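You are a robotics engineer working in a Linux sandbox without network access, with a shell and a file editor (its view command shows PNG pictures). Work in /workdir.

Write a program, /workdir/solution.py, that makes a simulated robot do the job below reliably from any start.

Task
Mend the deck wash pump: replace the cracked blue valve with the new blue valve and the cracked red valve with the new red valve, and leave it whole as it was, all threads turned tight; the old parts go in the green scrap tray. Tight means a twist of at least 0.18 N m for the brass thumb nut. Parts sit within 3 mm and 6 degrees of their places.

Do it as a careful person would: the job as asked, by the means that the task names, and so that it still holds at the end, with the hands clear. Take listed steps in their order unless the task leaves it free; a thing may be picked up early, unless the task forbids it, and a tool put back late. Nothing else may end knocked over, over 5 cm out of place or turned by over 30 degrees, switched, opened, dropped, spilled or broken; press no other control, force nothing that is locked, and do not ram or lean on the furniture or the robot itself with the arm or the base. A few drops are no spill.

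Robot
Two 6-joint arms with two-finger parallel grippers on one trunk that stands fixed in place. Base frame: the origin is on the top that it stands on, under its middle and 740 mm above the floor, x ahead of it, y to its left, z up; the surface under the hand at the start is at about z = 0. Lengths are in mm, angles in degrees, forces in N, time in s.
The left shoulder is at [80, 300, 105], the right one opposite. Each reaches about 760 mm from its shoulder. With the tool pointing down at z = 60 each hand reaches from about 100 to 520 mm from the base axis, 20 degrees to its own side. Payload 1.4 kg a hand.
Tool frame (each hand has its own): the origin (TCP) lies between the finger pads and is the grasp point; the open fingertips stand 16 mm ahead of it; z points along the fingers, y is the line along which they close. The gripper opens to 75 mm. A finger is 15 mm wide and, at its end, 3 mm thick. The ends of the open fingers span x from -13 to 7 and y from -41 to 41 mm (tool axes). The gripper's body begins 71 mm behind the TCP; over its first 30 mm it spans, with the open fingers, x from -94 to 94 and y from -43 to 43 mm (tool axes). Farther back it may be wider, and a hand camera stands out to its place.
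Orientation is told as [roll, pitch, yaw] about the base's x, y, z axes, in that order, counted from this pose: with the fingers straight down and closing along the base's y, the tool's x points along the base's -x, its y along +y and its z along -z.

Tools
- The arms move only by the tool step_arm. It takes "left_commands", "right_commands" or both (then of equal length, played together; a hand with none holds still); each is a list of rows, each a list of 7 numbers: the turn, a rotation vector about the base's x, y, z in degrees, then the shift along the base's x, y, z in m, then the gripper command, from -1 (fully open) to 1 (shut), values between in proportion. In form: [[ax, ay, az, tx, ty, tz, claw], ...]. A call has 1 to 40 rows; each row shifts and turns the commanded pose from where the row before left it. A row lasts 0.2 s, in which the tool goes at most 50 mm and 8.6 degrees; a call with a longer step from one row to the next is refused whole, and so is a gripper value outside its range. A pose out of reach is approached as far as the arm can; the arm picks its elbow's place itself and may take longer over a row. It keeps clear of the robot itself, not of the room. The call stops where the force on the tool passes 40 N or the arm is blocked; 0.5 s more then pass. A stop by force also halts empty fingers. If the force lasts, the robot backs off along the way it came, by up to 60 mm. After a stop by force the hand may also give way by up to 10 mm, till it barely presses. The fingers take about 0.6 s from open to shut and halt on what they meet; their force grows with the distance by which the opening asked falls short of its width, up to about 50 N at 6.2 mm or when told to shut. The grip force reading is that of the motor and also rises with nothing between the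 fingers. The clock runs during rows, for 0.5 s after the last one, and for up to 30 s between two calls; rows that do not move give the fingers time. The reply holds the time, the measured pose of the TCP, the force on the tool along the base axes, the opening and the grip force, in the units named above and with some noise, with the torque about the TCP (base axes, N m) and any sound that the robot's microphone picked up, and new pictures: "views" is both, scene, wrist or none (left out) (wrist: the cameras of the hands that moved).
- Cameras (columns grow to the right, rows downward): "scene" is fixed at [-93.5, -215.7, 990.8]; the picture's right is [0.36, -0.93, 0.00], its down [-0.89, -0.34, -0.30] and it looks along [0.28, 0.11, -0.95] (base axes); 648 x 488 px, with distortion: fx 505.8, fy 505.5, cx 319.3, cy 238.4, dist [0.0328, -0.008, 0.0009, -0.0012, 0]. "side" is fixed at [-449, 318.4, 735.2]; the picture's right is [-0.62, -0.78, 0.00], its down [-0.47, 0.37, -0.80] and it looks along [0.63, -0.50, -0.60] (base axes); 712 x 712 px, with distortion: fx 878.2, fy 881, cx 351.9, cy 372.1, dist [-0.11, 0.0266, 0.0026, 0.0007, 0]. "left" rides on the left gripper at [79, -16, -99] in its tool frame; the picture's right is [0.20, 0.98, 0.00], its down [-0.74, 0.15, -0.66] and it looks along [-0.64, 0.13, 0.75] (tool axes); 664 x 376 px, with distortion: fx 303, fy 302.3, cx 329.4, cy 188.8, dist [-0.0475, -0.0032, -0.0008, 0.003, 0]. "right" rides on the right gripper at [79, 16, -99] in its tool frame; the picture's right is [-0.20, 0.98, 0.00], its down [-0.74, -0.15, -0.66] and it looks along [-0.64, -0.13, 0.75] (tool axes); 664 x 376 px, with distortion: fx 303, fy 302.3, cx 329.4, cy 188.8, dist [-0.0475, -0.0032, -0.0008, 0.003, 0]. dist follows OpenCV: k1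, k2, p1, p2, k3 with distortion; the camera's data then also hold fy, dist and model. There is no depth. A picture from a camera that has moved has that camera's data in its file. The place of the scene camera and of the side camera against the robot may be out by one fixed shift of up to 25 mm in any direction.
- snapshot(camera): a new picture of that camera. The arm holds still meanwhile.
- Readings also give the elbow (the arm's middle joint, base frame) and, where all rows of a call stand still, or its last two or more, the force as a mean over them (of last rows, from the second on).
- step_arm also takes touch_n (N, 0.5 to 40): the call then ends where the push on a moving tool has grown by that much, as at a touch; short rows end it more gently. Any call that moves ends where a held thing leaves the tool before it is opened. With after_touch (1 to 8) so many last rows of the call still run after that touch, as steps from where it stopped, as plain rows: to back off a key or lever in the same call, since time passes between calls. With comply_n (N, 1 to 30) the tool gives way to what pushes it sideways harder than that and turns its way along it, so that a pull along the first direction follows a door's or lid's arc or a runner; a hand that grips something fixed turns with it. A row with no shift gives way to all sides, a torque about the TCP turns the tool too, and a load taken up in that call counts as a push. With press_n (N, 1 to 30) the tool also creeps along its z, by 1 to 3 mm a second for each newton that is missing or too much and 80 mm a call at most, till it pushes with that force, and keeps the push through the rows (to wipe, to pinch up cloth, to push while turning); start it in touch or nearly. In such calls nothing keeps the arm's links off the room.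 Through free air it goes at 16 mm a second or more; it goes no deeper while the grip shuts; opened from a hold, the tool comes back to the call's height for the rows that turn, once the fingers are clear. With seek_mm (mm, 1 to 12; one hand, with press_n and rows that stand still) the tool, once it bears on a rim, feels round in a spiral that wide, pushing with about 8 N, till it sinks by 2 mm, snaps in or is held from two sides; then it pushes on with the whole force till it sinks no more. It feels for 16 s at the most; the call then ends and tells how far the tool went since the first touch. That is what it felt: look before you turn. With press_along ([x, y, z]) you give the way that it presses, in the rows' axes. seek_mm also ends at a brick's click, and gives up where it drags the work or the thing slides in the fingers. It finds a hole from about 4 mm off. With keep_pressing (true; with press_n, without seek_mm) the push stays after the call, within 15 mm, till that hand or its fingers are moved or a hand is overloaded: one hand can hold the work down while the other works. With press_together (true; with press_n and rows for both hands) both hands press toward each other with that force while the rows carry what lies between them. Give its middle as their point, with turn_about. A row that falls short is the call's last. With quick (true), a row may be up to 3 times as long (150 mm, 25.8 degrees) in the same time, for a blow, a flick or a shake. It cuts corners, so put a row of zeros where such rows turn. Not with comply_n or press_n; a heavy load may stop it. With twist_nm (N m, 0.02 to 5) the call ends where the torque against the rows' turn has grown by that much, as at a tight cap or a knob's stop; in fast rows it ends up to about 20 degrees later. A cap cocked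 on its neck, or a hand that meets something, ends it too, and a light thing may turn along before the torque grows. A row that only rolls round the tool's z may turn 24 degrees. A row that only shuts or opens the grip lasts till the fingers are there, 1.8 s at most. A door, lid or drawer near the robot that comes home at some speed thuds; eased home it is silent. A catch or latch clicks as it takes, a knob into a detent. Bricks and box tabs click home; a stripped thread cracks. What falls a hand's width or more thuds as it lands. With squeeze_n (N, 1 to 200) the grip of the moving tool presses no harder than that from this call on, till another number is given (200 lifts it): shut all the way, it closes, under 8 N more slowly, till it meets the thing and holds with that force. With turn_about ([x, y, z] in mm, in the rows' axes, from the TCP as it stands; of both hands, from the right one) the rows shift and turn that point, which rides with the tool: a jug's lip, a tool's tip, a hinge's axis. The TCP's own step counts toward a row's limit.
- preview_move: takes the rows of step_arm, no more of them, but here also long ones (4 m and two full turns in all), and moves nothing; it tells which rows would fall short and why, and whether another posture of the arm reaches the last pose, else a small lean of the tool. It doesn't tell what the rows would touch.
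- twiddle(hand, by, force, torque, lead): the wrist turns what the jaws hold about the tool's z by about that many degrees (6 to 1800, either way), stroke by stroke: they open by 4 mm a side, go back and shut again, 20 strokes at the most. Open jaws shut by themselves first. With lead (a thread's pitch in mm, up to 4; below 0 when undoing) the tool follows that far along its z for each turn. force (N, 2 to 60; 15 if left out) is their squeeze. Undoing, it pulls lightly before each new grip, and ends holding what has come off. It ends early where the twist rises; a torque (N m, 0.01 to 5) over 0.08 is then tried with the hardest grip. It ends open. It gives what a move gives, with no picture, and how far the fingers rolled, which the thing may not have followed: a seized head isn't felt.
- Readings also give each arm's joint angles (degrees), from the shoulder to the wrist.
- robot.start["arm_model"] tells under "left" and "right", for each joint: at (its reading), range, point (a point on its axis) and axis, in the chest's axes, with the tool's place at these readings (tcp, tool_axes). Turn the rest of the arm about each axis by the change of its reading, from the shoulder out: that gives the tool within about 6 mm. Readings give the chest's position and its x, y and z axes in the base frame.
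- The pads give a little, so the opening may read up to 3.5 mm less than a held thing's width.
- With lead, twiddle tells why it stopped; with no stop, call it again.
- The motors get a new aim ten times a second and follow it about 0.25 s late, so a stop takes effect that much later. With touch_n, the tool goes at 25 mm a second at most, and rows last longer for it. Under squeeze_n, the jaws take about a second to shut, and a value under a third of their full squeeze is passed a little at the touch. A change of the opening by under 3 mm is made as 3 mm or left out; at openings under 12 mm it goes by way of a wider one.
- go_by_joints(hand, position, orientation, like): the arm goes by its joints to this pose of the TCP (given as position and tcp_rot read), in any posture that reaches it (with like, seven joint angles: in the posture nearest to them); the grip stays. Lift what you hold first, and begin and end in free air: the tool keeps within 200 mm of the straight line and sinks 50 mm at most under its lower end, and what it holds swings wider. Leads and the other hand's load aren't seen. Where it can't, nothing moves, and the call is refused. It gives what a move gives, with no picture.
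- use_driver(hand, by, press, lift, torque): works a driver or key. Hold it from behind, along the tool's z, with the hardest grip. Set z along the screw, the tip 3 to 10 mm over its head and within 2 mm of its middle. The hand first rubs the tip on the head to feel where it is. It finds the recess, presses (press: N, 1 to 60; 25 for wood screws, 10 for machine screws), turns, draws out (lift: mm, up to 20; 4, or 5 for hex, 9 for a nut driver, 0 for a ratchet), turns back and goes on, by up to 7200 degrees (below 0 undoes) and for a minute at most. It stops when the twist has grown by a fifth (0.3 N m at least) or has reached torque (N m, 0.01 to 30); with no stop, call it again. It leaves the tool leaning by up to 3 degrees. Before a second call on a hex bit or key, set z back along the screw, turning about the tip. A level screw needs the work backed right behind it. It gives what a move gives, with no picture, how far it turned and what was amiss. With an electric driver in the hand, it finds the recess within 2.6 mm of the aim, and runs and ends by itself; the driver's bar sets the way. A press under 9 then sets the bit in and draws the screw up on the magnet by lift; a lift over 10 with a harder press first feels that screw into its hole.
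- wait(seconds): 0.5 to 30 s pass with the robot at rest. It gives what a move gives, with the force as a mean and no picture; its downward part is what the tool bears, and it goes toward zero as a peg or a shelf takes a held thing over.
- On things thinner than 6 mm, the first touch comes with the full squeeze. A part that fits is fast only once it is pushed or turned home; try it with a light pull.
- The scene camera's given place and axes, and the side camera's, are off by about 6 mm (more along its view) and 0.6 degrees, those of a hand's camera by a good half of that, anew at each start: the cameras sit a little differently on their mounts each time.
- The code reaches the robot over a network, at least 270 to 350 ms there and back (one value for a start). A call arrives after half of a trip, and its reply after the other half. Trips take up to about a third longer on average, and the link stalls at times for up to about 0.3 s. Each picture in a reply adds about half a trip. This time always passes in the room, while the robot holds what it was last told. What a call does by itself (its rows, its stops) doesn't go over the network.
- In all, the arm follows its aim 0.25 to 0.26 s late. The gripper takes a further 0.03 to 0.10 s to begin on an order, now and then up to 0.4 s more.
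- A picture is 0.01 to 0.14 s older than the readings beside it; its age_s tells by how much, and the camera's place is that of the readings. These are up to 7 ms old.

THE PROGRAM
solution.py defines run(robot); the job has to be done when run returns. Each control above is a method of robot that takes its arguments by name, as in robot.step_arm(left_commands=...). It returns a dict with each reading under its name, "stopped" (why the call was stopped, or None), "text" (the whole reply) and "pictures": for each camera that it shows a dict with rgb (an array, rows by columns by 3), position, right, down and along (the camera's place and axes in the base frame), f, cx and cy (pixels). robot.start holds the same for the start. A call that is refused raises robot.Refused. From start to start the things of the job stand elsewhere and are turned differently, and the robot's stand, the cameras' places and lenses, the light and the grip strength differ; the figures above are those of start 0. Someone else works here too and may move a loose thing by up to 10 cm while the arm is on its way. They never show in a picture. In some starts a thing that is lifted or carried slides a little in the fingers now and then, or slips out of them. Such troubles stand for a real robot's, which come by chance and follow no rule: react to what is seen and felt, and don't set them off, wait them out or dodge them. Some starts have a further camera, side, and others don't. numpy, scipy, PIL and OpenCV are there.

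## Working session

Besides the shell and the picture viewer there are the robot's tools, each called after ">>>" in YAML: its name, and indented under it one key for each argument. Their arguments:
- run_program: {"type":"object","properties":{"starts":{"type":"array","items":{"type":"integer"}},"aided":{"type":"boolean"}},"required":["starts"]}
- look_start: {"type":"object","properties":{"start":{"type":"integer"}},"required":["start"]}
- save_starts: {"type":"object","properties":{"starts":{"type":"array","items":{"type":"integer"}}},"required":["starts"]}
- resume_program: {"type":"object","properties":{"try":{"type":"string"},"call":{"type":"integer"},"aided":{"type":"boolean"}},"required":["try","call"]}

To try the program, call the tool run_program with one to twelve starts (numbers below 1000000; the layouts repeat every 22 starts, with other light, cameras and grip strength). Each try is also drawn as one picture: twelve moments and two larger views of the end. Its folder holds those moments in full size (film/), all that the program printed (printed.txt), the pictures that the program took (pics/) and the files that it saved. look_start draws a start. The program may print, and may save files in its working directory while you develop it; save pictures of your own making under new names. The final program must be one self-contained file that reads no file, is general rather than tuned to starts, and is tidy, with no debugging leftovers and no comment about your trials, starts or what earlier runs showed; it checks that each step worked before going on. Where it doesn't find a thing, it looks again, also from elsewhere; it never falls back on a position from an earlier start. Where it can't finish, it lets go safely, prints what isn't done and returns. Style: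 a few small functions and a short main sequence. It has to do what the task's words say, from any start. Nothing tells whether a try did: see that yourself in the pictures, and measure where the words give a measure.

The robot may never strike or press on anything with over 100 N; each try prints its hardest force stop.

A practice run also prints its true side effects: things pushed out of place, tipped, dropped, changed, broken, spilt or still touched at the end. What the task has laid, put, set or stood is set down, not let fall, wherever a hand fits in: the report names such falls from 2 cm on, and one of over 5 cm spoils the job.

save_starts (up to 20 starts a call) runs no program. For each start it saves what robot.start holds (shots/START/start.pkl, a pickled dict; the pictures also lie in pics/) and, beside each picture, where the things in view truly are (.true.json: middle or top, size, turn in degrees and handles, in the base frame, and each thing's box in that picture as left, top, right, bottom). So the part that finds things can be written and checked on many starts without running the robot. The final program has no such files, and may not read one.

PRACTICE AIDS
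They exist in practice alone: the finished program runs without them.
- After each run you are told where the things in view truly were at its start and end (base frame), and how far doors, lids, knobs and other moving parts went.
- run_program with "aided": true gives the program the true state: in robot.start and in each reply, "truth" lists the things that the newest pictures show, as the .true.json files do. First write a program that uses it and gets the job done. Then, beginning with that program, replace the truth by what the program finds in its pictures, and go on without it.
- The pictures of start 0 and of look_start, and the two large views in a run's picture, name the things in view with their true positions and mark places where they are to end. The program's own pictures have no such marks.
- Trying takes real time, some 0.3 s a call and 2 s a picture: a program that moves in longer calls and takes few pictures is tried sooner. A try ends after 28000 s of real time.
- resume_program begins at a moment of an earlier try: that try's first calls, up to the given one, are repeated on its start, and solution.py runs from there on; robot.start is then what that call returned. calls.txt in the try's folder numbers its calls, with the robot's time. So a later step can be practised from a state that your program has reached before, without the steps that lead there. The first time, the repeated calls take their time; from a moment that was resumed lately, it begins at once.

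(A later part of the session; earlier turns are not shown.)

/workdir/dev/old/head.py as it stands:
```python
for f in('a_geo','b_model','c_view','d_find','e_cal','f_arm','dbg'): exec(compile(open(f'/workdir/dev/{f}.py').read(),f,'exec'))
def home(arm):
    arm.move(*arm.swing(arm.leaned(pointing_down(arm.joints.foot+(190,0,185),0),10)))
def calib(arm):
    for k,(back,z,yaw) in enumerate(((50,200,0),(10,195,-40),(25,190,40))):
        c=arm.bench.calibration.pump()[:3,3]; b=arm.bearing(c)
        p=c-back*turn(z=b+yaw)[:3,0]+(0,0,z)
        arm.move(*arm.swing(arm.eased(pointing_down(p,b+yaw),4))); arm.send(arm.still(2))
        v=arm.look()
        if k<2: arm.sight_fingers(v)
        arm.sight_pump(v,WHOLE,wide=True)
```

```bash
    good = fit.share > 0.42 and fit.amount > 25 if thing.shape is HEAD else fit.share > 0.25 and fit.amount > 8 and overlap > 0.45
    fit.share *= overlap
    return fit if good else None


def on_level(thing, doubt):
    """The freedom of a thing that rests on a level face."""
    return spread(0.02, 0.02, 8, doubt, doubt, 2 if thing.shape is HEAD else 0.02)


def sight(arm, view, thing, doubt=10):
    """Whether the thing is seen about where it was thought to stand; its pose is brought up to date."""
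    guesses = [thing.pose @ turn(z=yaw) for yaw in (thing.yaws if thing.shape is VALVE else [0])]
    fit = fit_thing(view, thing, guesses, on_level(thing, doubt), doubt, arm.bench.scenery(thing))
    if fit:
        thing.put(fit.pose, thing.carrier)
    return fit is not None


def sight_load(arm, view):
    """Bring up to date how the load lies between the fingers, where it may have slid down."""
    thing = arm.load
    freedom = spread(2, 2, 3, 2, 2, 3) if thing.shape is HEAD else spread(0.02, 0.02, 0.02, 0.1, 0.1, 3)
    fit = fit_thing(view, thing, [thing.pose], freedom, 4, arm.bench.scenery(thing))
    if fit:
        thing.put(fit.pose, arm)


def candidates(bench, view, thing):
    """Where the thing may be, going by this picture: what would carry it, guesses at its pose, and their doubt."""
    others = bench.scenery(thing)
    poses = [turn(z=yaw) for yaw in thing.yaws]
    if thing.last is not None:
        poses += [turn(z=yaw) @ thing.laid(angle) for angle in thing.tilts for yaw in (range(0, 360, 20) if angle < 180 else [0])]
        yield bench.pump, [bench.pump.pose @ thing.home @ shift(z=z) @ turn(z=yaw) for z in thing.perches
                           for yaw in (thing.yaws if thing.shape is VALVE else [0])] if thing.perches else [], 5
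    if thing.shape is HEAD:
        offsets = itertools.product(range(-80, 81, 40), repeat=2)
        yield None, [shift(*thing.last[:2, 3] + offset) @ turn(z=yaw_of(thing.last)) @ pose for offset in offsets for pose in poses], 25
        return
    size = np.ptp(thing.shape.skin[:, :2], axis=0).prod()
    for shelf, half, in_tray in [(np.eye(4), None, False)] + bench.shelves() * (thing is not bench.tray):
        for place, area in view.blobs(thing.colour, shelf[2, 3] + thing.height / 2):
            near = norm(TABLE[:, :2] - place[:2], axis=1) < np.sqrt(size) + 15
            on_it = bench.bare[near].sum() > 0.2 * near.sum() if half is None else np.all(np.abs(apply(inv(shelf), place)[:2]) < half)
            if 0.15 * size < area < 3 * size and on_it and view.sees(place[None], others, 3)[0]:
                yield bench.tray if in_tray else None, [shift(*place[:2], shelf[2, 3]) @ pose for pose in poses], np.sqrt(size) / 4


def discover(arm, view, thing):
    """Whether the thing is seen anywhere in this picture, and for the most part."""
    bench, found = arm.bench, []
    for carrier, guesses, doubt in candidates(bench, view, thing):
        fit = guesses and fit_thing(view, thing, guesses, on_level(thing, 10), doubt, bench.scenery(thing))
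        if fit and view.sees(apply(fit.pose, thing.shape.skin)).mean() > 0.7:
            middle = apply(fit.pose, thing.height / 2 * UP)
            if all(norm(other.middle - middle) > 15 for other in bench.known(thing) if other.shape is thing.shape):
                found.append((fit.share + 0.03 * (carrier is bench.pump), fit.pose, carrier))
    if found:
        thing.put(*max(found, key=lambda entry: entry[0])[1:])
    return bool(found)


def look_at(arm, thing, view):
    """See that the thing still stands where it did, or where it has gone."""
    if thing.carrier is arm.bench.pump:
        see_pump(arm, view)
    doubtful = thing.last is not None and thing.tilts and thing.carrier is not arm.bench.pump
    if doubtful and discover(arm, view, thing) or not (doubtful and thing.toppled) and sight(arm, view, thing):
        return
    thing.lose()
    if not discover(arm, view, thing):
        raise Trouble(f"the {thing.name} is not where it was")


def scan(arm, weights):
    """Pictures of the table, each from where the most of its weighted places that are still unseen show."""
    if not arm.load:
        arm.grip(OPEN)
    view = snapshot(arm)
    mount, (hand, _), scenery = inv(arm.pose) @ view.camera, view.blockers[0], arm.bench.scenery(arm.load) + [(POLE, np.eye(4))]
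    postures = np.array([arm.TUCKED + (bearing, *stretch, 0, roll) for bearing in range(-90, 151, 20)
                         for stretch in ((0, 0, 0), (18, -14, 0)) for roll in (-95, -50, 0, 50, 95)])
    postures = postures[arm.gaps(postures).min(1) > 15]
    shown = []
    for tool in arm.joints.bent(postures, arm.errors):
        view.camera, view.blockers = tool @ mount, []
        near = (weights > 0) & (norm(TABLE - view.camera[:3, 3], axis=1) < 400) & view.sees(TABLE, border=30)
        near[near] = view.sees(TABLE[near], [(hand, tool), *scenery], 5)
        shown.append(near)
    shown, weights = np.array(shown), weights.copy()
    for _ in range(10):
        best = np.argmax(shown @ weights - 1e-3 * norm(postures - arm.angles, axis=1))
        if arm.travel(postures[best]):
            view = snapshot(arm)
            note_bare_table(arm.bench, view)
            yield view
            weights[shown[best]] *= 0.2
        shown[best] = False


def note_bare_table(bench, view):
    """Mark which places show nothing but the table's own colour."""
    seen = view.sees(TABLE, bench.scenery(), 3) & (norm(TABLE - view.camera[:3, 3], axis=1) < 430)
    if seen.sum() > 100:
        hues = view.sample(view.hues, TABLE[seen])
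        wood = np.median(hues[hues[:, 1] >= np.percentile(hues[:, 1], 55)], 0)
        bench.bare[seen] = (np.abs(hues[:, 0] - wood[0]) < 0.14) & (np.abs(hues[:, 1] - 1.15 * wood[1]) < 0.7 * wood[1])
        DEBUG(view, f"bare {wood}", marks=(TABLE[seen], bench.bare[seen]))


def locate(arm, *things):
    """Look over the table until the place of each of these things is known."""
    missing = [thing for thing in things if thing.pose is None]
    if missing:
        near = (arm.bench.pump.pose if missing[0].last is None else missing[0].last)[:3, 3] * (1, 1, 0)
        for view in scan(arm, np.exp(-norm(TABLE - near, axis=1) / 110) * (norm(TABLE - arm.joints.foot, axis=1) < 400)):
            missing = [thing for thing in missing if not discover(arm, view, thing)]
            if not missing:
                return
        raise Trouble(f"the {missing[0].name} is nowhere to be seen")


def free_spot(arm, thing):
    """A place in easy reach with bare table all round it, for this thing."""
    bench, reach, radius = arm.bench, norm(TABLE - arm.joints.foot, axis=1), 105 if thing.shape is HEAD else 60
    costs = np.abs(reach - 245) * 3 + norm(TABLE - bench.pump.pose[:3, 3], axis=1)
    spots = [k for k in np.argsort(costs) if 205 < reach[k] < 300 and TABLE[k, 0] > 100]
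    views = scan(arm, ((reach > 130) & (reach < 370) & (TABLE[:, 0] > 100)) * 1.0)
    while True:
        taken = np.any([np.min(shape.gaps(apply(inv(pose), TABLE[:, None] + UP * 10)), 0) < 10 for shape, pose in bench.scenery(thing)], 0)
        for spot in TABLE[spots]:
            disc = norm(TABLE - spot - (spot - arm.joints.foot) / 12, axis=1) < radius
            if bench.bare[disc].mean() > 0.96 and not taken[disc].any():
                return spot
        if next(views, None) is None:
            raise Trouble("there is no free place on the table")


def get_bearings(bench):
    """Find the pump from afar, then learn from close by how each arm and its camera are truly set."""
    for bearing in (0, -50, 50):
        for arm in bench.arms:
            arm.send(arm.rows(np.linspace(arm.angles, arm.TUCKED + np.eye(6)[0] * bearing, 8)[1:], 35) + arm.still())
            arm.rebase()
        cameras = [camera for camera in ("scene", "side") if camera in bench.robot.start["pictures"]]
        fit = max((find_pump(View(bench.call("snapshot", camera=camera)["pictures"][camera])) for camera in cameras), key=Fit.merit)
        if fit.share > 0.3:
            break
    else:
        raise Trouble("the pump is nowhere to be seen")
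    bench.calibration.move_pump(fit.pose, 18)
    for arm in reversed(bench.arms):
        calibrate(arm, 3)
        arm.tuck()


def calibrate(arm, wanted):
    """Look at the pump from several sides, until it has been made out in so many pictures."""
    sightings = 0
    for back, height, roll in [(40, 205, 0), (15, 195, -45), (25, 195, 45)] * 3:
        middle = arm.bench.pump.pose[:3, 3]
        yaw = arm.bearing(middle) + roll
        outward = turn(z=yaw)[:3, 0]
        if arm.travel(arm.solve([arm.eased(pointing_down(middle - back * outward + height * UP, yaw), 4)])[0]):
            view = snapshot(arm)
            if arm.opening == OPEN:
                sight_fingers(arm, view)
            sightings += sight_pump(arm, view, wide=sightings < 2) is not None
        if sightings == wanted:
            return
    raise Trouble(f"the {arm.side} hand's camera does not make out the pump")


E
cat > dev/h_job.py <<'E'
# ---------------------------------------------------------------- picking up and putting down

YAWS, LEANS = np.arange(0, 360, 15), np.array([0, 12, 24, 36, -12, -24, -34])


def grasps(thing):
    """Tool poses round the resting thing, in its own frame, and how unwelcome each is."""
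    pose, grip = thing.pose, thing.grip
    place = apply(pose, grip.middle * UP)
    ground = apply(pose, thing.shape.skin)[:, 2].min() if thing.toppled else pose[2, 3]
    tips = max(ground + grip.tips, place[2] - 10.5)
    yaws = np.array([0, 180, -10, 10, 170, 190]) if 25 < tilt(pose) < 155 else YAWS
    poses = np.array([inv(pose) @ pointing_down((*place[:2], tips + 8 + abs(lean) / 12), yaw_of(pose) + yaw)
                      @ turn(y=-lean) @ shift(z=8 - FINGER_END) for lean in LEANS for yaw in yaws])
    if thing.toppled:
        costs = np.abs(wrap(yaws, 180)) / 3 * (len(yaws) < 10) + np.abs(LEANS[:, None]) / 20
        return poses, costs.ravel() + 20 * poses[:, 2, 2] - 10 * norm(poses[:, :2, 2], axis=1) * (tilt(pose) > 155)
    askew = np.abs(wrap(yaws, 60)) / 10 * (thing.shape is VALVE)
    return poses, (np.abs(LEANS[:, None]) / 2 * (thing.shape is NUT) + (LEANS[:, None] / 13) ** 2 + askew).ravel()


def headroom(thing, pose):
    """How high the thing has to be lifted from this pose to be clear of what stands round it."""
    return 30 if pose[2, 3] < 50 else 15 if thing.shape is NUT else 45


def triangulate(rays, level):
    """The point nearest to these rays (eye, point, doubt) that also lies about at the level."""
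    information, weighted = np.outer(UP, UP) / 1.5 ** 2, UP * level / 1.5 ** 2
    for eye, point, doubt in rays:
        along = (point - eye) / norm(point - eye)
        across = (np.eye(3) - np.outer(along, along)) / doubt ** 2
        information, weighted = information + across, weighted + across @ point
    return np.linalg.solve(information, weighted)


def pick(arm, thing, target=None):
    """Take the thing up, with a grasp that also serves at the target."""
    thing.grip, planned, middle = thing.grips[int(thing.toppled)], thing.pose, thing.middle
    poses, costs = grasps(thing)
    if target is not None and not thing.toppled:
        later = arm.rate(target @ poses, headroom(thing, target), thing.grip.opening, thing)[0].reshape(len(LEANS), -1)
        if thing.shape is not HEAD or target[2, 3] < 50:
            later[:] = later.min(1, keepdims=True)
        costs = costs + np.minimum(later.ravel(), 30)
    arm.opening, rays = thing.grip.opening, []
    index, lift = arm.approach(planned @ poses, costs, headroom(thing, planned), thing.grip.opening, thing)
    for height in (min(lift, 75), 20, 0):
        goal = shift(*thing.middle - middle) @ planned @ poses[index]
        if height:
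            arm.settle(shift(z=height) @ goal, 1.5)
        elif arm.lower(goal):
            arm.rise(30)
            raise Trouble(f"the fingers met something at the {thing.name}")
        view = snapshot(arm)
        look_at(arm, thing, view)
        if norm(thing.middle - middle) > 20 or norm((thing.pose - planned)[:3, 2]) > 0.5:
            raise Trouble(f"the {thing.name} is not where it was")
        rays.append((view.camera[:3, 3], thing.middle, 0.4 + height / 120))
        thing.put(shift(*triangulate(rays, middle[2]) - thing.middle) @ thing.pose, thing.carrier)
    goal = shift(*thing.middle - middle) @ planned @ poses[index]
    log("grasp miss", to_twist(inv(goal) @ arm.pose), "lean", LEANS[index * len(LEANS) // len(poses)], "lift", lift, "level", (thing.middle - middle)[2])
    if norm((goal - arm.pose)[:3, 3]) > 1.5:
        arm.rebase()
        arm.move(goal, step=2, touch_n=8)
    close_on(arm, thing)
    arm.rise(lift)


def close_on(arm, thing):
    """Shut the fingers on the thing, which comes to lie square and midway between them."""
    if abs(arm.grip(0, squeeze_n=thing.grip.squeeze) - thing.grip.width) > 3:
        arm.grip(thing.grip.opening)
        raise Trouble(f"the fingers missed the {thing.name}")
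    thing.put(thing.pose, arm)
    if thing.shape is not HEAD:
        hexagonal = thing.shape is VALVE and not thing.toppled
        thing.local = thing.local @ turn(z=wrap(heading(thing.local[1]) - 90, 60 if hexagonal else 360))
    thing.local[1, 3] -= apply(thing.local, thing.grip.middle * UP)[1]


def bring(arm, targets, costs):
    """Carry the load to above the best of these poses; that pose and the height above it."""
    thing = arm.load
    sight_load(arm, snapshot(arm))
    index, lift = arm.approach(np.array(targets) @ inv(thing.local), costs, headroom(thing, targets[0]), thing.grip.opening, thing)
    return targets[index], lift


def let_go(arm, rest, carrier, lift):
    """Open the fingers on a load that rests about at this pose, and see that it stays there."""
    thing = arm.load
    thing.put(rest, carrier)
    arm.grip(thing.grip.opening)
    arm.rise(min(lift, 24))
    try:
        look_at(arm, thing, snapshot(arm))
    finally:
        arm.rise(lift - 24)


def set_down(arm, places, carrier=None, tilts=None):
    """Put the load down at the best of these places, at the least of these tilts that the hand can manage."""
    thing = arm.load
    tilts = tilts or [min((0, *thing.tilts), key=lambda angle: abs(angle - tilt(thing.pose)))]
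    targets = [shift(*place) @ turn(z=yaw) @ laid for laid in map(thing.laid, {sign * angle for angle in tilts for sign in (-1, 1)})
               if tilt(laid @ inv(thing.local)) > 130 for place in places for yaw in YAWS]
    target, lift = bring(arm, targets, np.array([tilt(target) / 3 for target in targets]))
    arm.settle(shift(z=30) @ target @ inv(thing.local), 2)
    view = snapshot(arm)
    sight_load(arm, view)
    if carrier:
        before = carrier.middle
        look_at(arm, carrier, view)
        if norm(carrier.middle - before) > 12:
            raise Trouble(f"the {carrier.name} is not where it was")
        target = shift(*carrier.middle - before) @ target
    arm.lower(shift(z=-8) @ target @ inv(thing.local))
    log("set down", thing.name, (thing.pose - target)[:3, 3], "tilt", tilt(target))
    if thing.pose[2, 3] > target[2, 3] + 9:
        arm.rise(lift)
        arm.bench.bare[norm(TABLE - target[:3, 3], axis=1) < 30] = False
        raise Trouble(f"the {thing.name} met something on its way down")
    let_go(arm, shift(*(thing.pose - target)[:2, 3]) @ target, carrier, lift)


def fetch(arm, thing, target):
    """Get the thing into the hand the right way up; if it has toppled, it is first stood up by turning it over."""
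    for _ in range(6):
        locate(arm, thing)
        if arm.load is thing and not thing.toppled:
            return
        if arm.load is thing:
            set_down(arm, [free_spot(arm, thing)], tilts=range(0, 181, 10))
        else:
            pick(arm, thing, target)
    raise Trouble(f"the {thing.name} will not stand up")


def line_up(arm, local, height):
    """Hold the load at this height over a pose on the pump, as seen in one picture of both; the tool's pose down there."""
    thing = arm.load
    for attempt in range(4):
        view = snapshot(arm)
        seen = see_pump(arm, view)
        sight_load(arm, view)
        miss = to_twist(inv(seen @ local @ shift(z=height)) @ thing.pose)
        log("line up", thing.name, miss)
        if attempt == 3 or norm(miss[3:5]) + abs(miss[2]) * (thing.shape is HEAD) < 0.8 and abs(miss[5]) < 2.5:
            return seen @ local @ inv(thing.local)
        arm.settle(arm.eased(seen @ local @ shift(z=height) @ inv(thing.local)), 0.6)


def fit_in(arm):
    """Put the load into its place on the pump."""
    thing, pump = arm.load, arm.bench.pump
    yaws = YAWS if thing.shape is VALVE else np.array([0])
    target, lift = bring(arm, [pump.pose @ thing.home @ turn(z=yaw) for yaw in yaws], 3.0 * (yaws % 60 > 0))
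    local = inv(pump.pose) @ target
    arm.settle(target @ shift(z=thing.entry + 12) @ inv(thing.local), 2)
    for attempt in range(3):
        level = line_up(arm, local, thing.entry + 4)[2, 3]
        arm.lower(shift(z=level - arm.pose[2, 3] - 4) @ arm.pose)
        log("fit in", thing.name, to_twist(inv(pump.pose @ local) @ thing.pose))
        if arm.pose[2, 3] > level + 4:
            arm.send(arm.still(3), press_n=8, seek_mm=4, press_along=[0, 0, -1])
            arm.goal = arm.told
            log("sought", thing.name, to_twist(inv(pump.pose @ local) @ thing.pose))
        if arm.pose[2, 3] < level + 4:
            let_go(arm, pump.pose @ local, pump, lift)
            log("fitted", thing.name, to_twist(inv(thing.home) @ thing.local))
            if thing.at_home:
                return
            break
        arm.rise(level + thing.entry + 4 - arm.pose[2, 3])
    raise Trouble(f"the {thing.name} does not go into its place")


# ---------------------------------------------------------------- the nuts

SWEEP, PITCH, NUT_GRIP = 120, 1.0, NUT_KIND.grips[0]
LEAD = PITCH * 2 * SWEEP / 360


def over_stud(arm, nut, height, roll):
    """The tool round the nut's stud, set for a nut that stands so high over its home."""
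    place = apply(arm.bench.pump.pose @ nut.home, (NUT_GRIP.tips + FINGER_END + height) * UP)
    return arm.eased(pointing_down(place, arm.bearing(place) + roll))


def stroke(arm, nut, heights, rolls, step=22):
    """Rows that roll the tool round the stud."""
    shares = np.linspace(0, 1, int(abs(rolls[1] - rolls[0]) / step) + 2)[1:]
    poses = [over_stud(arm, nut, np.interp(t, (0, 1), heights), np.interp(t, (0, 1), rolls)) for t in shares]
    return arm.rows(arm.solve(poses), turning=24)


def wind_back(arm, nut, height, roll):
    """Open the fingers and roll back for the next stroke."""
    rows = arm.rows(arm.solve([over_stud(arm, nut, height, -roll)])) + arm.still()
    arm.opening = 36
    arm.send(rows + arm.still() + stroke(arm, nut, (height, height), (-roll, roll)) + arm.still())
    arm.goal[2, 3] = arm.told[2, 3]
    arm.rebase(0.3)
    arm.opening = 0


def comes_off(arm, nut, height, roll):
    """Whether the gripped nut follows a light pull."""
    for pull, limit in ((3.5, -3.5), (6.5, -5)):
        arm.move(over_stud(arm, nut, height + pull, roll), step=1.8)
        if arm.reading("ft_force")[2] < limit:
            return False
    return True


def reach_stud(arm, nut, height, roll):
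    """Bring the open fingers down round a nut that is on its stud."""
    arm.opening, nut.grip = NUT_GRIP.opening, NUT_GRIP
    if not arm.travel(arm.solve([over_stud(arm, nut, height + 24, roll)])[0]):
        raise Trouble(f"the {arm.side} hand finds no way to the nut")
    for above in (24, 14):
        arm.settle(over_stud(arm, nut, height + above, roll), 1.5)
        see_pump(arm, snapshot(arm))
    arm.settle(over_stud(arm, nut, height, roll))


def unscrew(arm, nut):
    """Turn the nut off its stud and hold it above."""
    height = (nut.local - nut.home)[2, 3]
    reach_stud(arm, nut, height + 0.5, -SWEEP)
    arm.bench.pump.doubt(2)
    arm.opening = 0
    for _ in range(16):
        arm.send(arm.still() + stroke(arm, nut, (height + 0.5, height + 0.5 + LEAD), (-SWEEP, SWEEP)) + arm.still(), squeeze_n=NUT_GRIP.squeeze)
        if abs(arm.reading("grip_width") - NUT_GRIP.width) > 4:
            raise Trouble(f"the fingers missed the {nut.lose()}")
        height = min(height + LEAD, 7)
        nut.local = nut.home @ shift(z=height)
        if height > 5 and comes_off(arm, nut, height + 0.5, SWEEP):
            nut.put(nut.pose @ shift(z=6), arm)
            arm.rise(16)
            return
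        wind_back(arm, nut, height + 0.5, -SWEEP)
    raise Trouble("the nut does not come off")


def start_thread(arm, nut):
    """Set the held nut on its stud and turn it until a light pull no longer lifts it."""
    pump = arm.bench.pump
    if not arm.travel(arm.solve([over_stud(arm, nut, nut.entry + 18, SWEEP)])[0]):
        raise Trouble(f"the {arm.side} hand finds no way to the stud")
    arm.settle(over_stud(arm, nut, nut.entry + 10, SWEEP), 2)
    local = nut.home @ turn(z=yaw_of(inv(pump.pose) @ nut.pose))
    level = line_up(arm, local, nut.entry + 3)[2, 3]
    arm.lower(shift(z=level - arm.pose[2, 3] + nut.entry - 6) @ arm.pose, 4)
    height = (arm.pose - over_stud(arm, nut, 0, SWEEP))[2, 3]
    log("on stud", to_twist(inv(pump.pose @ local) @ nut.pose), height)
    for count in range(3):
        arm.send(stroke(arm, nut, (height - 0.5, height - 0.5 - LEAD), (SWEEP, -SWEEP)) + arm.still())
        log("first stroke", (arm.pose - over_stud(arm, nut, height, -SWEEP))[2, 3])
        if not comes_off(arm, nut, height - LEAD, -SWEEP):
            nut.put(pump.pose @ nut.home @ shift(z=5), pump)
            return height - LEAD
        arm.send(stroke(arm, nut, (height + 5, height + 5), (-SWEEP, SWEEP)) + arm.still())
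        arm.move(over_stud(arm, nut, height - 1, SWEEP), step=1.5)
    raise Trouble("the nut does not take the thread")


def run_down(arm, nut, height):
    """Turn the nut down its stud until it bears on the head."""
    for count in range(14):
        wind_back(arm, nut, height, SWEEP)
        low = max(height - LEAD, 0)
        if arm.send(arm.still() + stroke(arm, nut, (height, low), (SWEEP, -SWEEP)) + arm.still(), squeeze_n=NUT_GRIP.squeeze, twist_nm=0.12):
            nut.local = nut.home
            return
        height = low
    raise Trouble("the nut does not draw tight")


def tighten(arm, nut):
    """Turn the nut on in small steps until the wrist bears a good deal more than the twist that is asked for."""
    for attempt in range(4):
        arm.grip(36)
        arm.rebase()
        roll = wrap(heading(-arm.pose[:, 0]) - arm.bearing(nut.pose[:, 3]))
        arm.send(stroke(arm, nut, (0.5, 0.5), (roll, 30)) + arm.still())
        arm.settle(over_stud(arm, nut, 0.5, 30))
        arm.grip(0, squeeze_n=45)
        arm.send(arm.still(3))
        for roll in range(24, -40, -6):
            arm.move(over_stud(arm, nut, 0.5, roll))
            if arm.reading("wrist_torque")[2] > 0.33:
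                arm.grip(NUT_GRIP.opening)
                arm.rise(26)
                return
    raise Trouble("the nut does not draw tight")


# ---------------------------------------------------------------- the job

def park(arm, thing):
    """Take a nut or the head off the pump and stand it on a free place."""
    locate(arm, thing)
    spot = free_spot(arm, thing)
    if thing.shape is NUT and thing.carrier is arm.bench.pump:
        unscrew(arm, thing)
    fetch(arm, thing, shift(*spot))
    set_down(arm, [spot])


def scrap(arm, valve):
    tray = arm.bench.tray
    locate(arm, tray, valve)
    places = apply(tray.pose, [(x, 0, TRAY_FLOOR) for x in (-23, 23)])
    if valve.carrier not in (tray, arm):
        pick(arm, valve, shift(*places[0]))
    if valve.carrier is arm:
        set_down(arm, places, tray)
    if valve.carrier is not tray:
        raise Trouble(f"the {valve.name} is not in the tray")


def mount(arm, thing):
    locate(arm, thing)
    if not thing.at_home:
        fetch(arm, thing, arm.bench.pump.pose @ thing.home)
        fit_in(arm)


def fasten(arm, nut):
    locate(arm, nut)
    if nut.carrier is arm.bench.pump:
        height = (nut.local - nut.home)[2, 3]
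        reach_stud(arm, nut, height, -SWEEP)
    else:
        fetch(arm, nut, arm.bench.pump.pose @ nut.home)
        height = start_thread(arm, nut)
    arm.bench.pump.doubt(2)
    run_down(arm, nut, height)
    tighten(arm, nut)
    look_at(arm, nut, snapshot(arm))
    log("nut", to_twist(inv(nut.home) @ nut.local))
    if not nut.at_home:
        raise Trouble("the nut is not down on the head")


def persist(step, arm, *things):
    """Do a step; if it goes wrong, take it up again from where things then stand."""
    for other in arm.bench.arms:
        if other is not arm:
            other.tuck()
    for attempts_left in range(7, -1, -1):
        try:
            return step(arm, *things)
        except Trouble as trouble:
            log("TROUBLE", trouble)
            if not attempts_left:
                raise
            arm.back_off()


def steps(b):
    left, right = b.left, b.right
    return [(lambda arm: get_bearings(b), right), (locate, right, b.tray, *b.new),
            (park, right, b.nuts[1]), (park, left, b.nuts[0]), (park, left, b.head),
            (scrap, right, b.old[0]), (mount, right, b.new[0]), (scrap, right, b.old[1]), (mount, right, b.new[1]),
            (mount, left, b.head), (fasten, left, b.nuts[0]), (fasten, right, b.nuts[1]), (Arm.tuck, right)]
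E
python3 - <<'E'
import sys; sys.path.insert(0,'/workdir/dev'); from sub import sub
sub('dev/f_arm.py',
("""    def grip(self, opening, **options):
""","""    def lower(self, pose, touch=6):
        \"\"\"Go down to the pose, but stop at a touch; whether that came well before the end.\"\"\"
        way = np.linspace(0, (self.pose - pose)[2, 3], 4, endpoint=False)[::-1]
        self.move(*[shift(z=height) @ pose for height in way], step=2.5, touch_n=touch)
        return self.pose[2, 3] > pose[2, 3] + 4

    def rise(self, height):
        \"\"\"Go straight up, as far as the joints let.\"\"\"
        postures = self.solve([self.eased(shift(z=z) @ self.pose) for z in np.linspace(0, height, int(abs(height) / 25) + 2)[1:]])
        postures = postures[np.logical_and.accumulate(self.joints.slack(postures) > 0)]
        if height > 0 and len(postures):
            self.goal = self.told
            self.send(self.rows(postures, 10) + self.still())
            self.rebase()

    def back_off(self):
        \"\"\"After a mishap, open the fingers unless they carry something, and get clear.\"\"\"
        with contextlib.suppress(Trouble):
            if not self.load:
                self.grip(max(self.opening, 42))
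            self.rise(min(40, 180 - self.pose[2, 3]))

    def grip(self, opening, **options):
"""),
("""        self.travel(self.TUCKED)
""","""        if np.abs(self.angles - self.TUCKED).max() > 5:
            self.travel(self.TUCKED)
"""))
sub('dev/a_geo.py',("import functools\n","import contextlib\nimport functools\n"))
sub('dev/g_bench.py',("""def get_bearings(bench):
    \"\"\"Find the pump from afar, then learn from close by how each arm and its camera are truly set.\"\"\"
""","""def get_bearings(bench):
    \"\"\"Find the pump from afar, then learn from close by how each arm and its camera are truly set.\"\"\"
"""))
sub('dev/c_view.py',("""        start = slid(view, guess, covariance, middle, slide)
        fits.append(refine(view, shape, start, covariance, others, (2 * slack + 2, 4, 3, 2, 1.5)))
""","""        axes = np.kron(np.eye(2), guess[:3, :3] if upright else np.eye(3))
        own = axes.T @ covariance @ axes
        fits.append(refine(view, shape, slid(view, guess, own, middle, slide), own, others, (2 * slack + 2, 4, 3, 2, 1.5)))
"""),("judge=Fit.merit):","judge=Fit.merit, upright=False):"),
('''and refine the best matches."""''','''and refine the best matches.

    The covariance is about the shape's own axes or, if upright, about those of the base."""'''))
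sub('dev/g_bench.py',("tries=min(len(guesses), 24),","tries=min(len(guesses), 24), upright=True,"))
sub('dev/h_job.py',("""    for other in arm.bench.arms:
        if other is not arm:
            other.tuck()
""","""    for other in arm.bench.arms:
        if other is not arm and arm.bench.pump.pose[:2, 3].any():
            other.tuck()
"""))
sub('dev/dbg.py',("t.local,t.last) for","t.local,t.last,t.grip and tuple(t.grip)) for"),("for t,(c,l,la) in zip(b.things,d['things']): t.carrier,t.local,t.last=c and getattr(b,c),l,la","for t,(c,l,la,g) in zip(b.things,d['things']): t.carrier,t.local,t.last,t.grip=c and getattr(b,c),l,la,g and Grip(*g)"),
("log('STEP',k,s[0].__name__)","log('STEP',k,s[0].__name__,s[-1].name if len(s)>2 else '')"))
sub('dev/t_smoke.py',("if w<1: w=CUR[1].width","if w<1: w=CUR[1].grip.width"),("CUR[0].startswith('put_on')","CUR[0]=='fasten'"),("x[0](*x[1:])","persist(*x)"),("'take_off' in CUR[0]","'park' in CUR[0]"),
("line+=f' {x[2].pose[:2,3]}'","line+=f' {x[2].pose[:2,3]}'"))
E
timeout 300 python3 dev/t_smoke.py 0 1; grep -c TROUBLE /tmp/off/out.txt; grep "grasp miss" /tmp/off/out.txt
```

```text
0 [ 289.98 -129.95] [280.02 190.03] [310.03 310.01] 650.5 20s
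1 [ 249.98 -150.  ] [280.05 189.97] [310.   310.01] 648.1 18s
0
grasp miss [-0.   -0.    0.    0.01 -0.02 -0.05] lean 12 lift 48 level -4.973799150320701e-13
grasp miss [-0.   -0.    0.   -0.01 -0.01 -0.04] lean 12 lift 75 level -5.684341886080802e-14
grasp miss [-0.    0.    0.   -0.02 -0.01 -0.  ] lean 12 lift 135 level -1.9539925233402755e-14
grasp miss [-0.    0.    0.   -0.04  0.07 -0.05] lean 12 lift 75 level 9.947598300641403e-14
grasp miss [ 0.    0.   -0.   -0.    0.01 -0.01] lean 12 lift 135 level -4.440892098500626e-14
grasp miss [ 0.   -0.   -0.    0.03 -0.   -0.01] lean 12 lift 135 level -7.460698725481052e-14
grasp miss [ 0.    0.    0.   -0.06 -0.03 -0.01] lean 0 lift 135 level -3.5438318946034997e-13
grasp miss [ 0.   -0.   -0.    0.    0.02 -0.04] lean 0 lift 135 level -4.1300296516055823e-13
grasp miss [ 0.    0.   -0.    0.   -0.02  0.05] lean 12 lift 48 level -3.836930773104541e-13
grasp miss [-0.    0.    0.   -0.02 -0.02  0.  ] lean 12 lift 75 level 8.526512829121202e-14
grasp miss [-0.   -0.    0.   -0.03 -0.02  0.01] lean 24 lift 135 level 2.433608869978343e-13
grasp miss [ 0.   -0.   -0.    0.02  0.02 -0.03] lean 12 lift 75 level -7.105427357601002e-14
grasp miss [-0.    0.    0.    0.03 -0.   -0.05] lean 12 lift 75 level -1.4210854715202004e-13
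grasp miss [-0. -0.  0.  0. -0. -0.] lean 12 lift 135 level 5.861977570020827e-13
grasp miss [ 0.    0.    0.   -0.01  0.   -0.01] lean 0 lift 135 level -6.750155989720952e-13
grasp miss [ 0.   -0.   -0.    0.01  0.04  0.05] lean 0 lift 135 level 5.027089855502709e-13
```

```bash
cd /workdir; ls; ls dev; wc -l dev/*.py; cat solution.py; cat dev/head.py
```

```text
cases
dev
pics
runs
shots
solution.py
start0
view
__pycache__
a_geo.py
b_model.py
c_view.py
crop.py
d_find.py
dbg.py
dims.py
e_cal.py
f_arm.py
fitarm.py
fitfinger.py
fitpump.py
g_bench.py
h_job.py
head.py
kin.py
lib.py
mont.py
off.py
old
old2
rect.py
replay.py
sfm.py
sfm_004_start0.pkl
sfm_004_start1.pkl
sfm_004_start4.pkl
state_h173.pkl
state_h199.pkl
state_n1.pkl
state_n2.pkl
state_v173.pkl
state_v199.pkl
sub.py
t_body.py
t_cal.py
t_fit.py
t_mask.py
t_parts.py
t_plan.py
t_scene.py
t_smoke.py
t_track.py
t_valve.py
t_wide.py
t_x.py
tab.py
tri0.py
true_004_start0.pkl
true_004_start1.pkl
true_004_start4.pkl
x_nut.py
   163 dev/a_geo.py
    44 dev/b_model.py
   181 dev/c_view.py
     8 dev/crop.py
    24 dev/d_find.py
    47 dev/dbg.py
    39 dev/dims.py
   114 dev/e_cal.py
   219 dev/f_arm.py
    44 dev/fitarm.py
    72 dev/fitfinger.py
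    18 dev/fitpump.py
   352 dev/g_bench.py
   369 dev/h_job.py
     1 dev/head.py
    28 dev/kin.py
    41 dev/lib.py
    13 dev/mont.py
    16 dev/off.py
    21 dev/rect.py
    33 dev/replay.py
    86 dev/sfm.py
     6 dev/sub.py
    37 dev/t_body.py
    26 dev/t_cal.py
    31 dev/t_fit.py
    14 dev/t_mask.py
    31 dev/t_parts.py
    23 dev/t_plan.py
    10 dev/t_scene.py
    51 dev/t_smoke.py
     9 dev/t_track.py
    25 dev/t_valve.py
    26 dev/t_wide.py
     7 dev/t_x.py
     9 dev/tab.py
     7 dev/tri0.py
    54 dev/x_nut.py
  2299 total
exec(open('/workdir/dev/head.py').read())
def run(robot):
    dev_run(robot)
for f in('a_geo','b_model','c_view','d_find','e_cal','f_arm','g_bench','h_job','dbg'): exec(compile(open(f'/workdir/dev/{f}.py').read(),f,'exec'))
```

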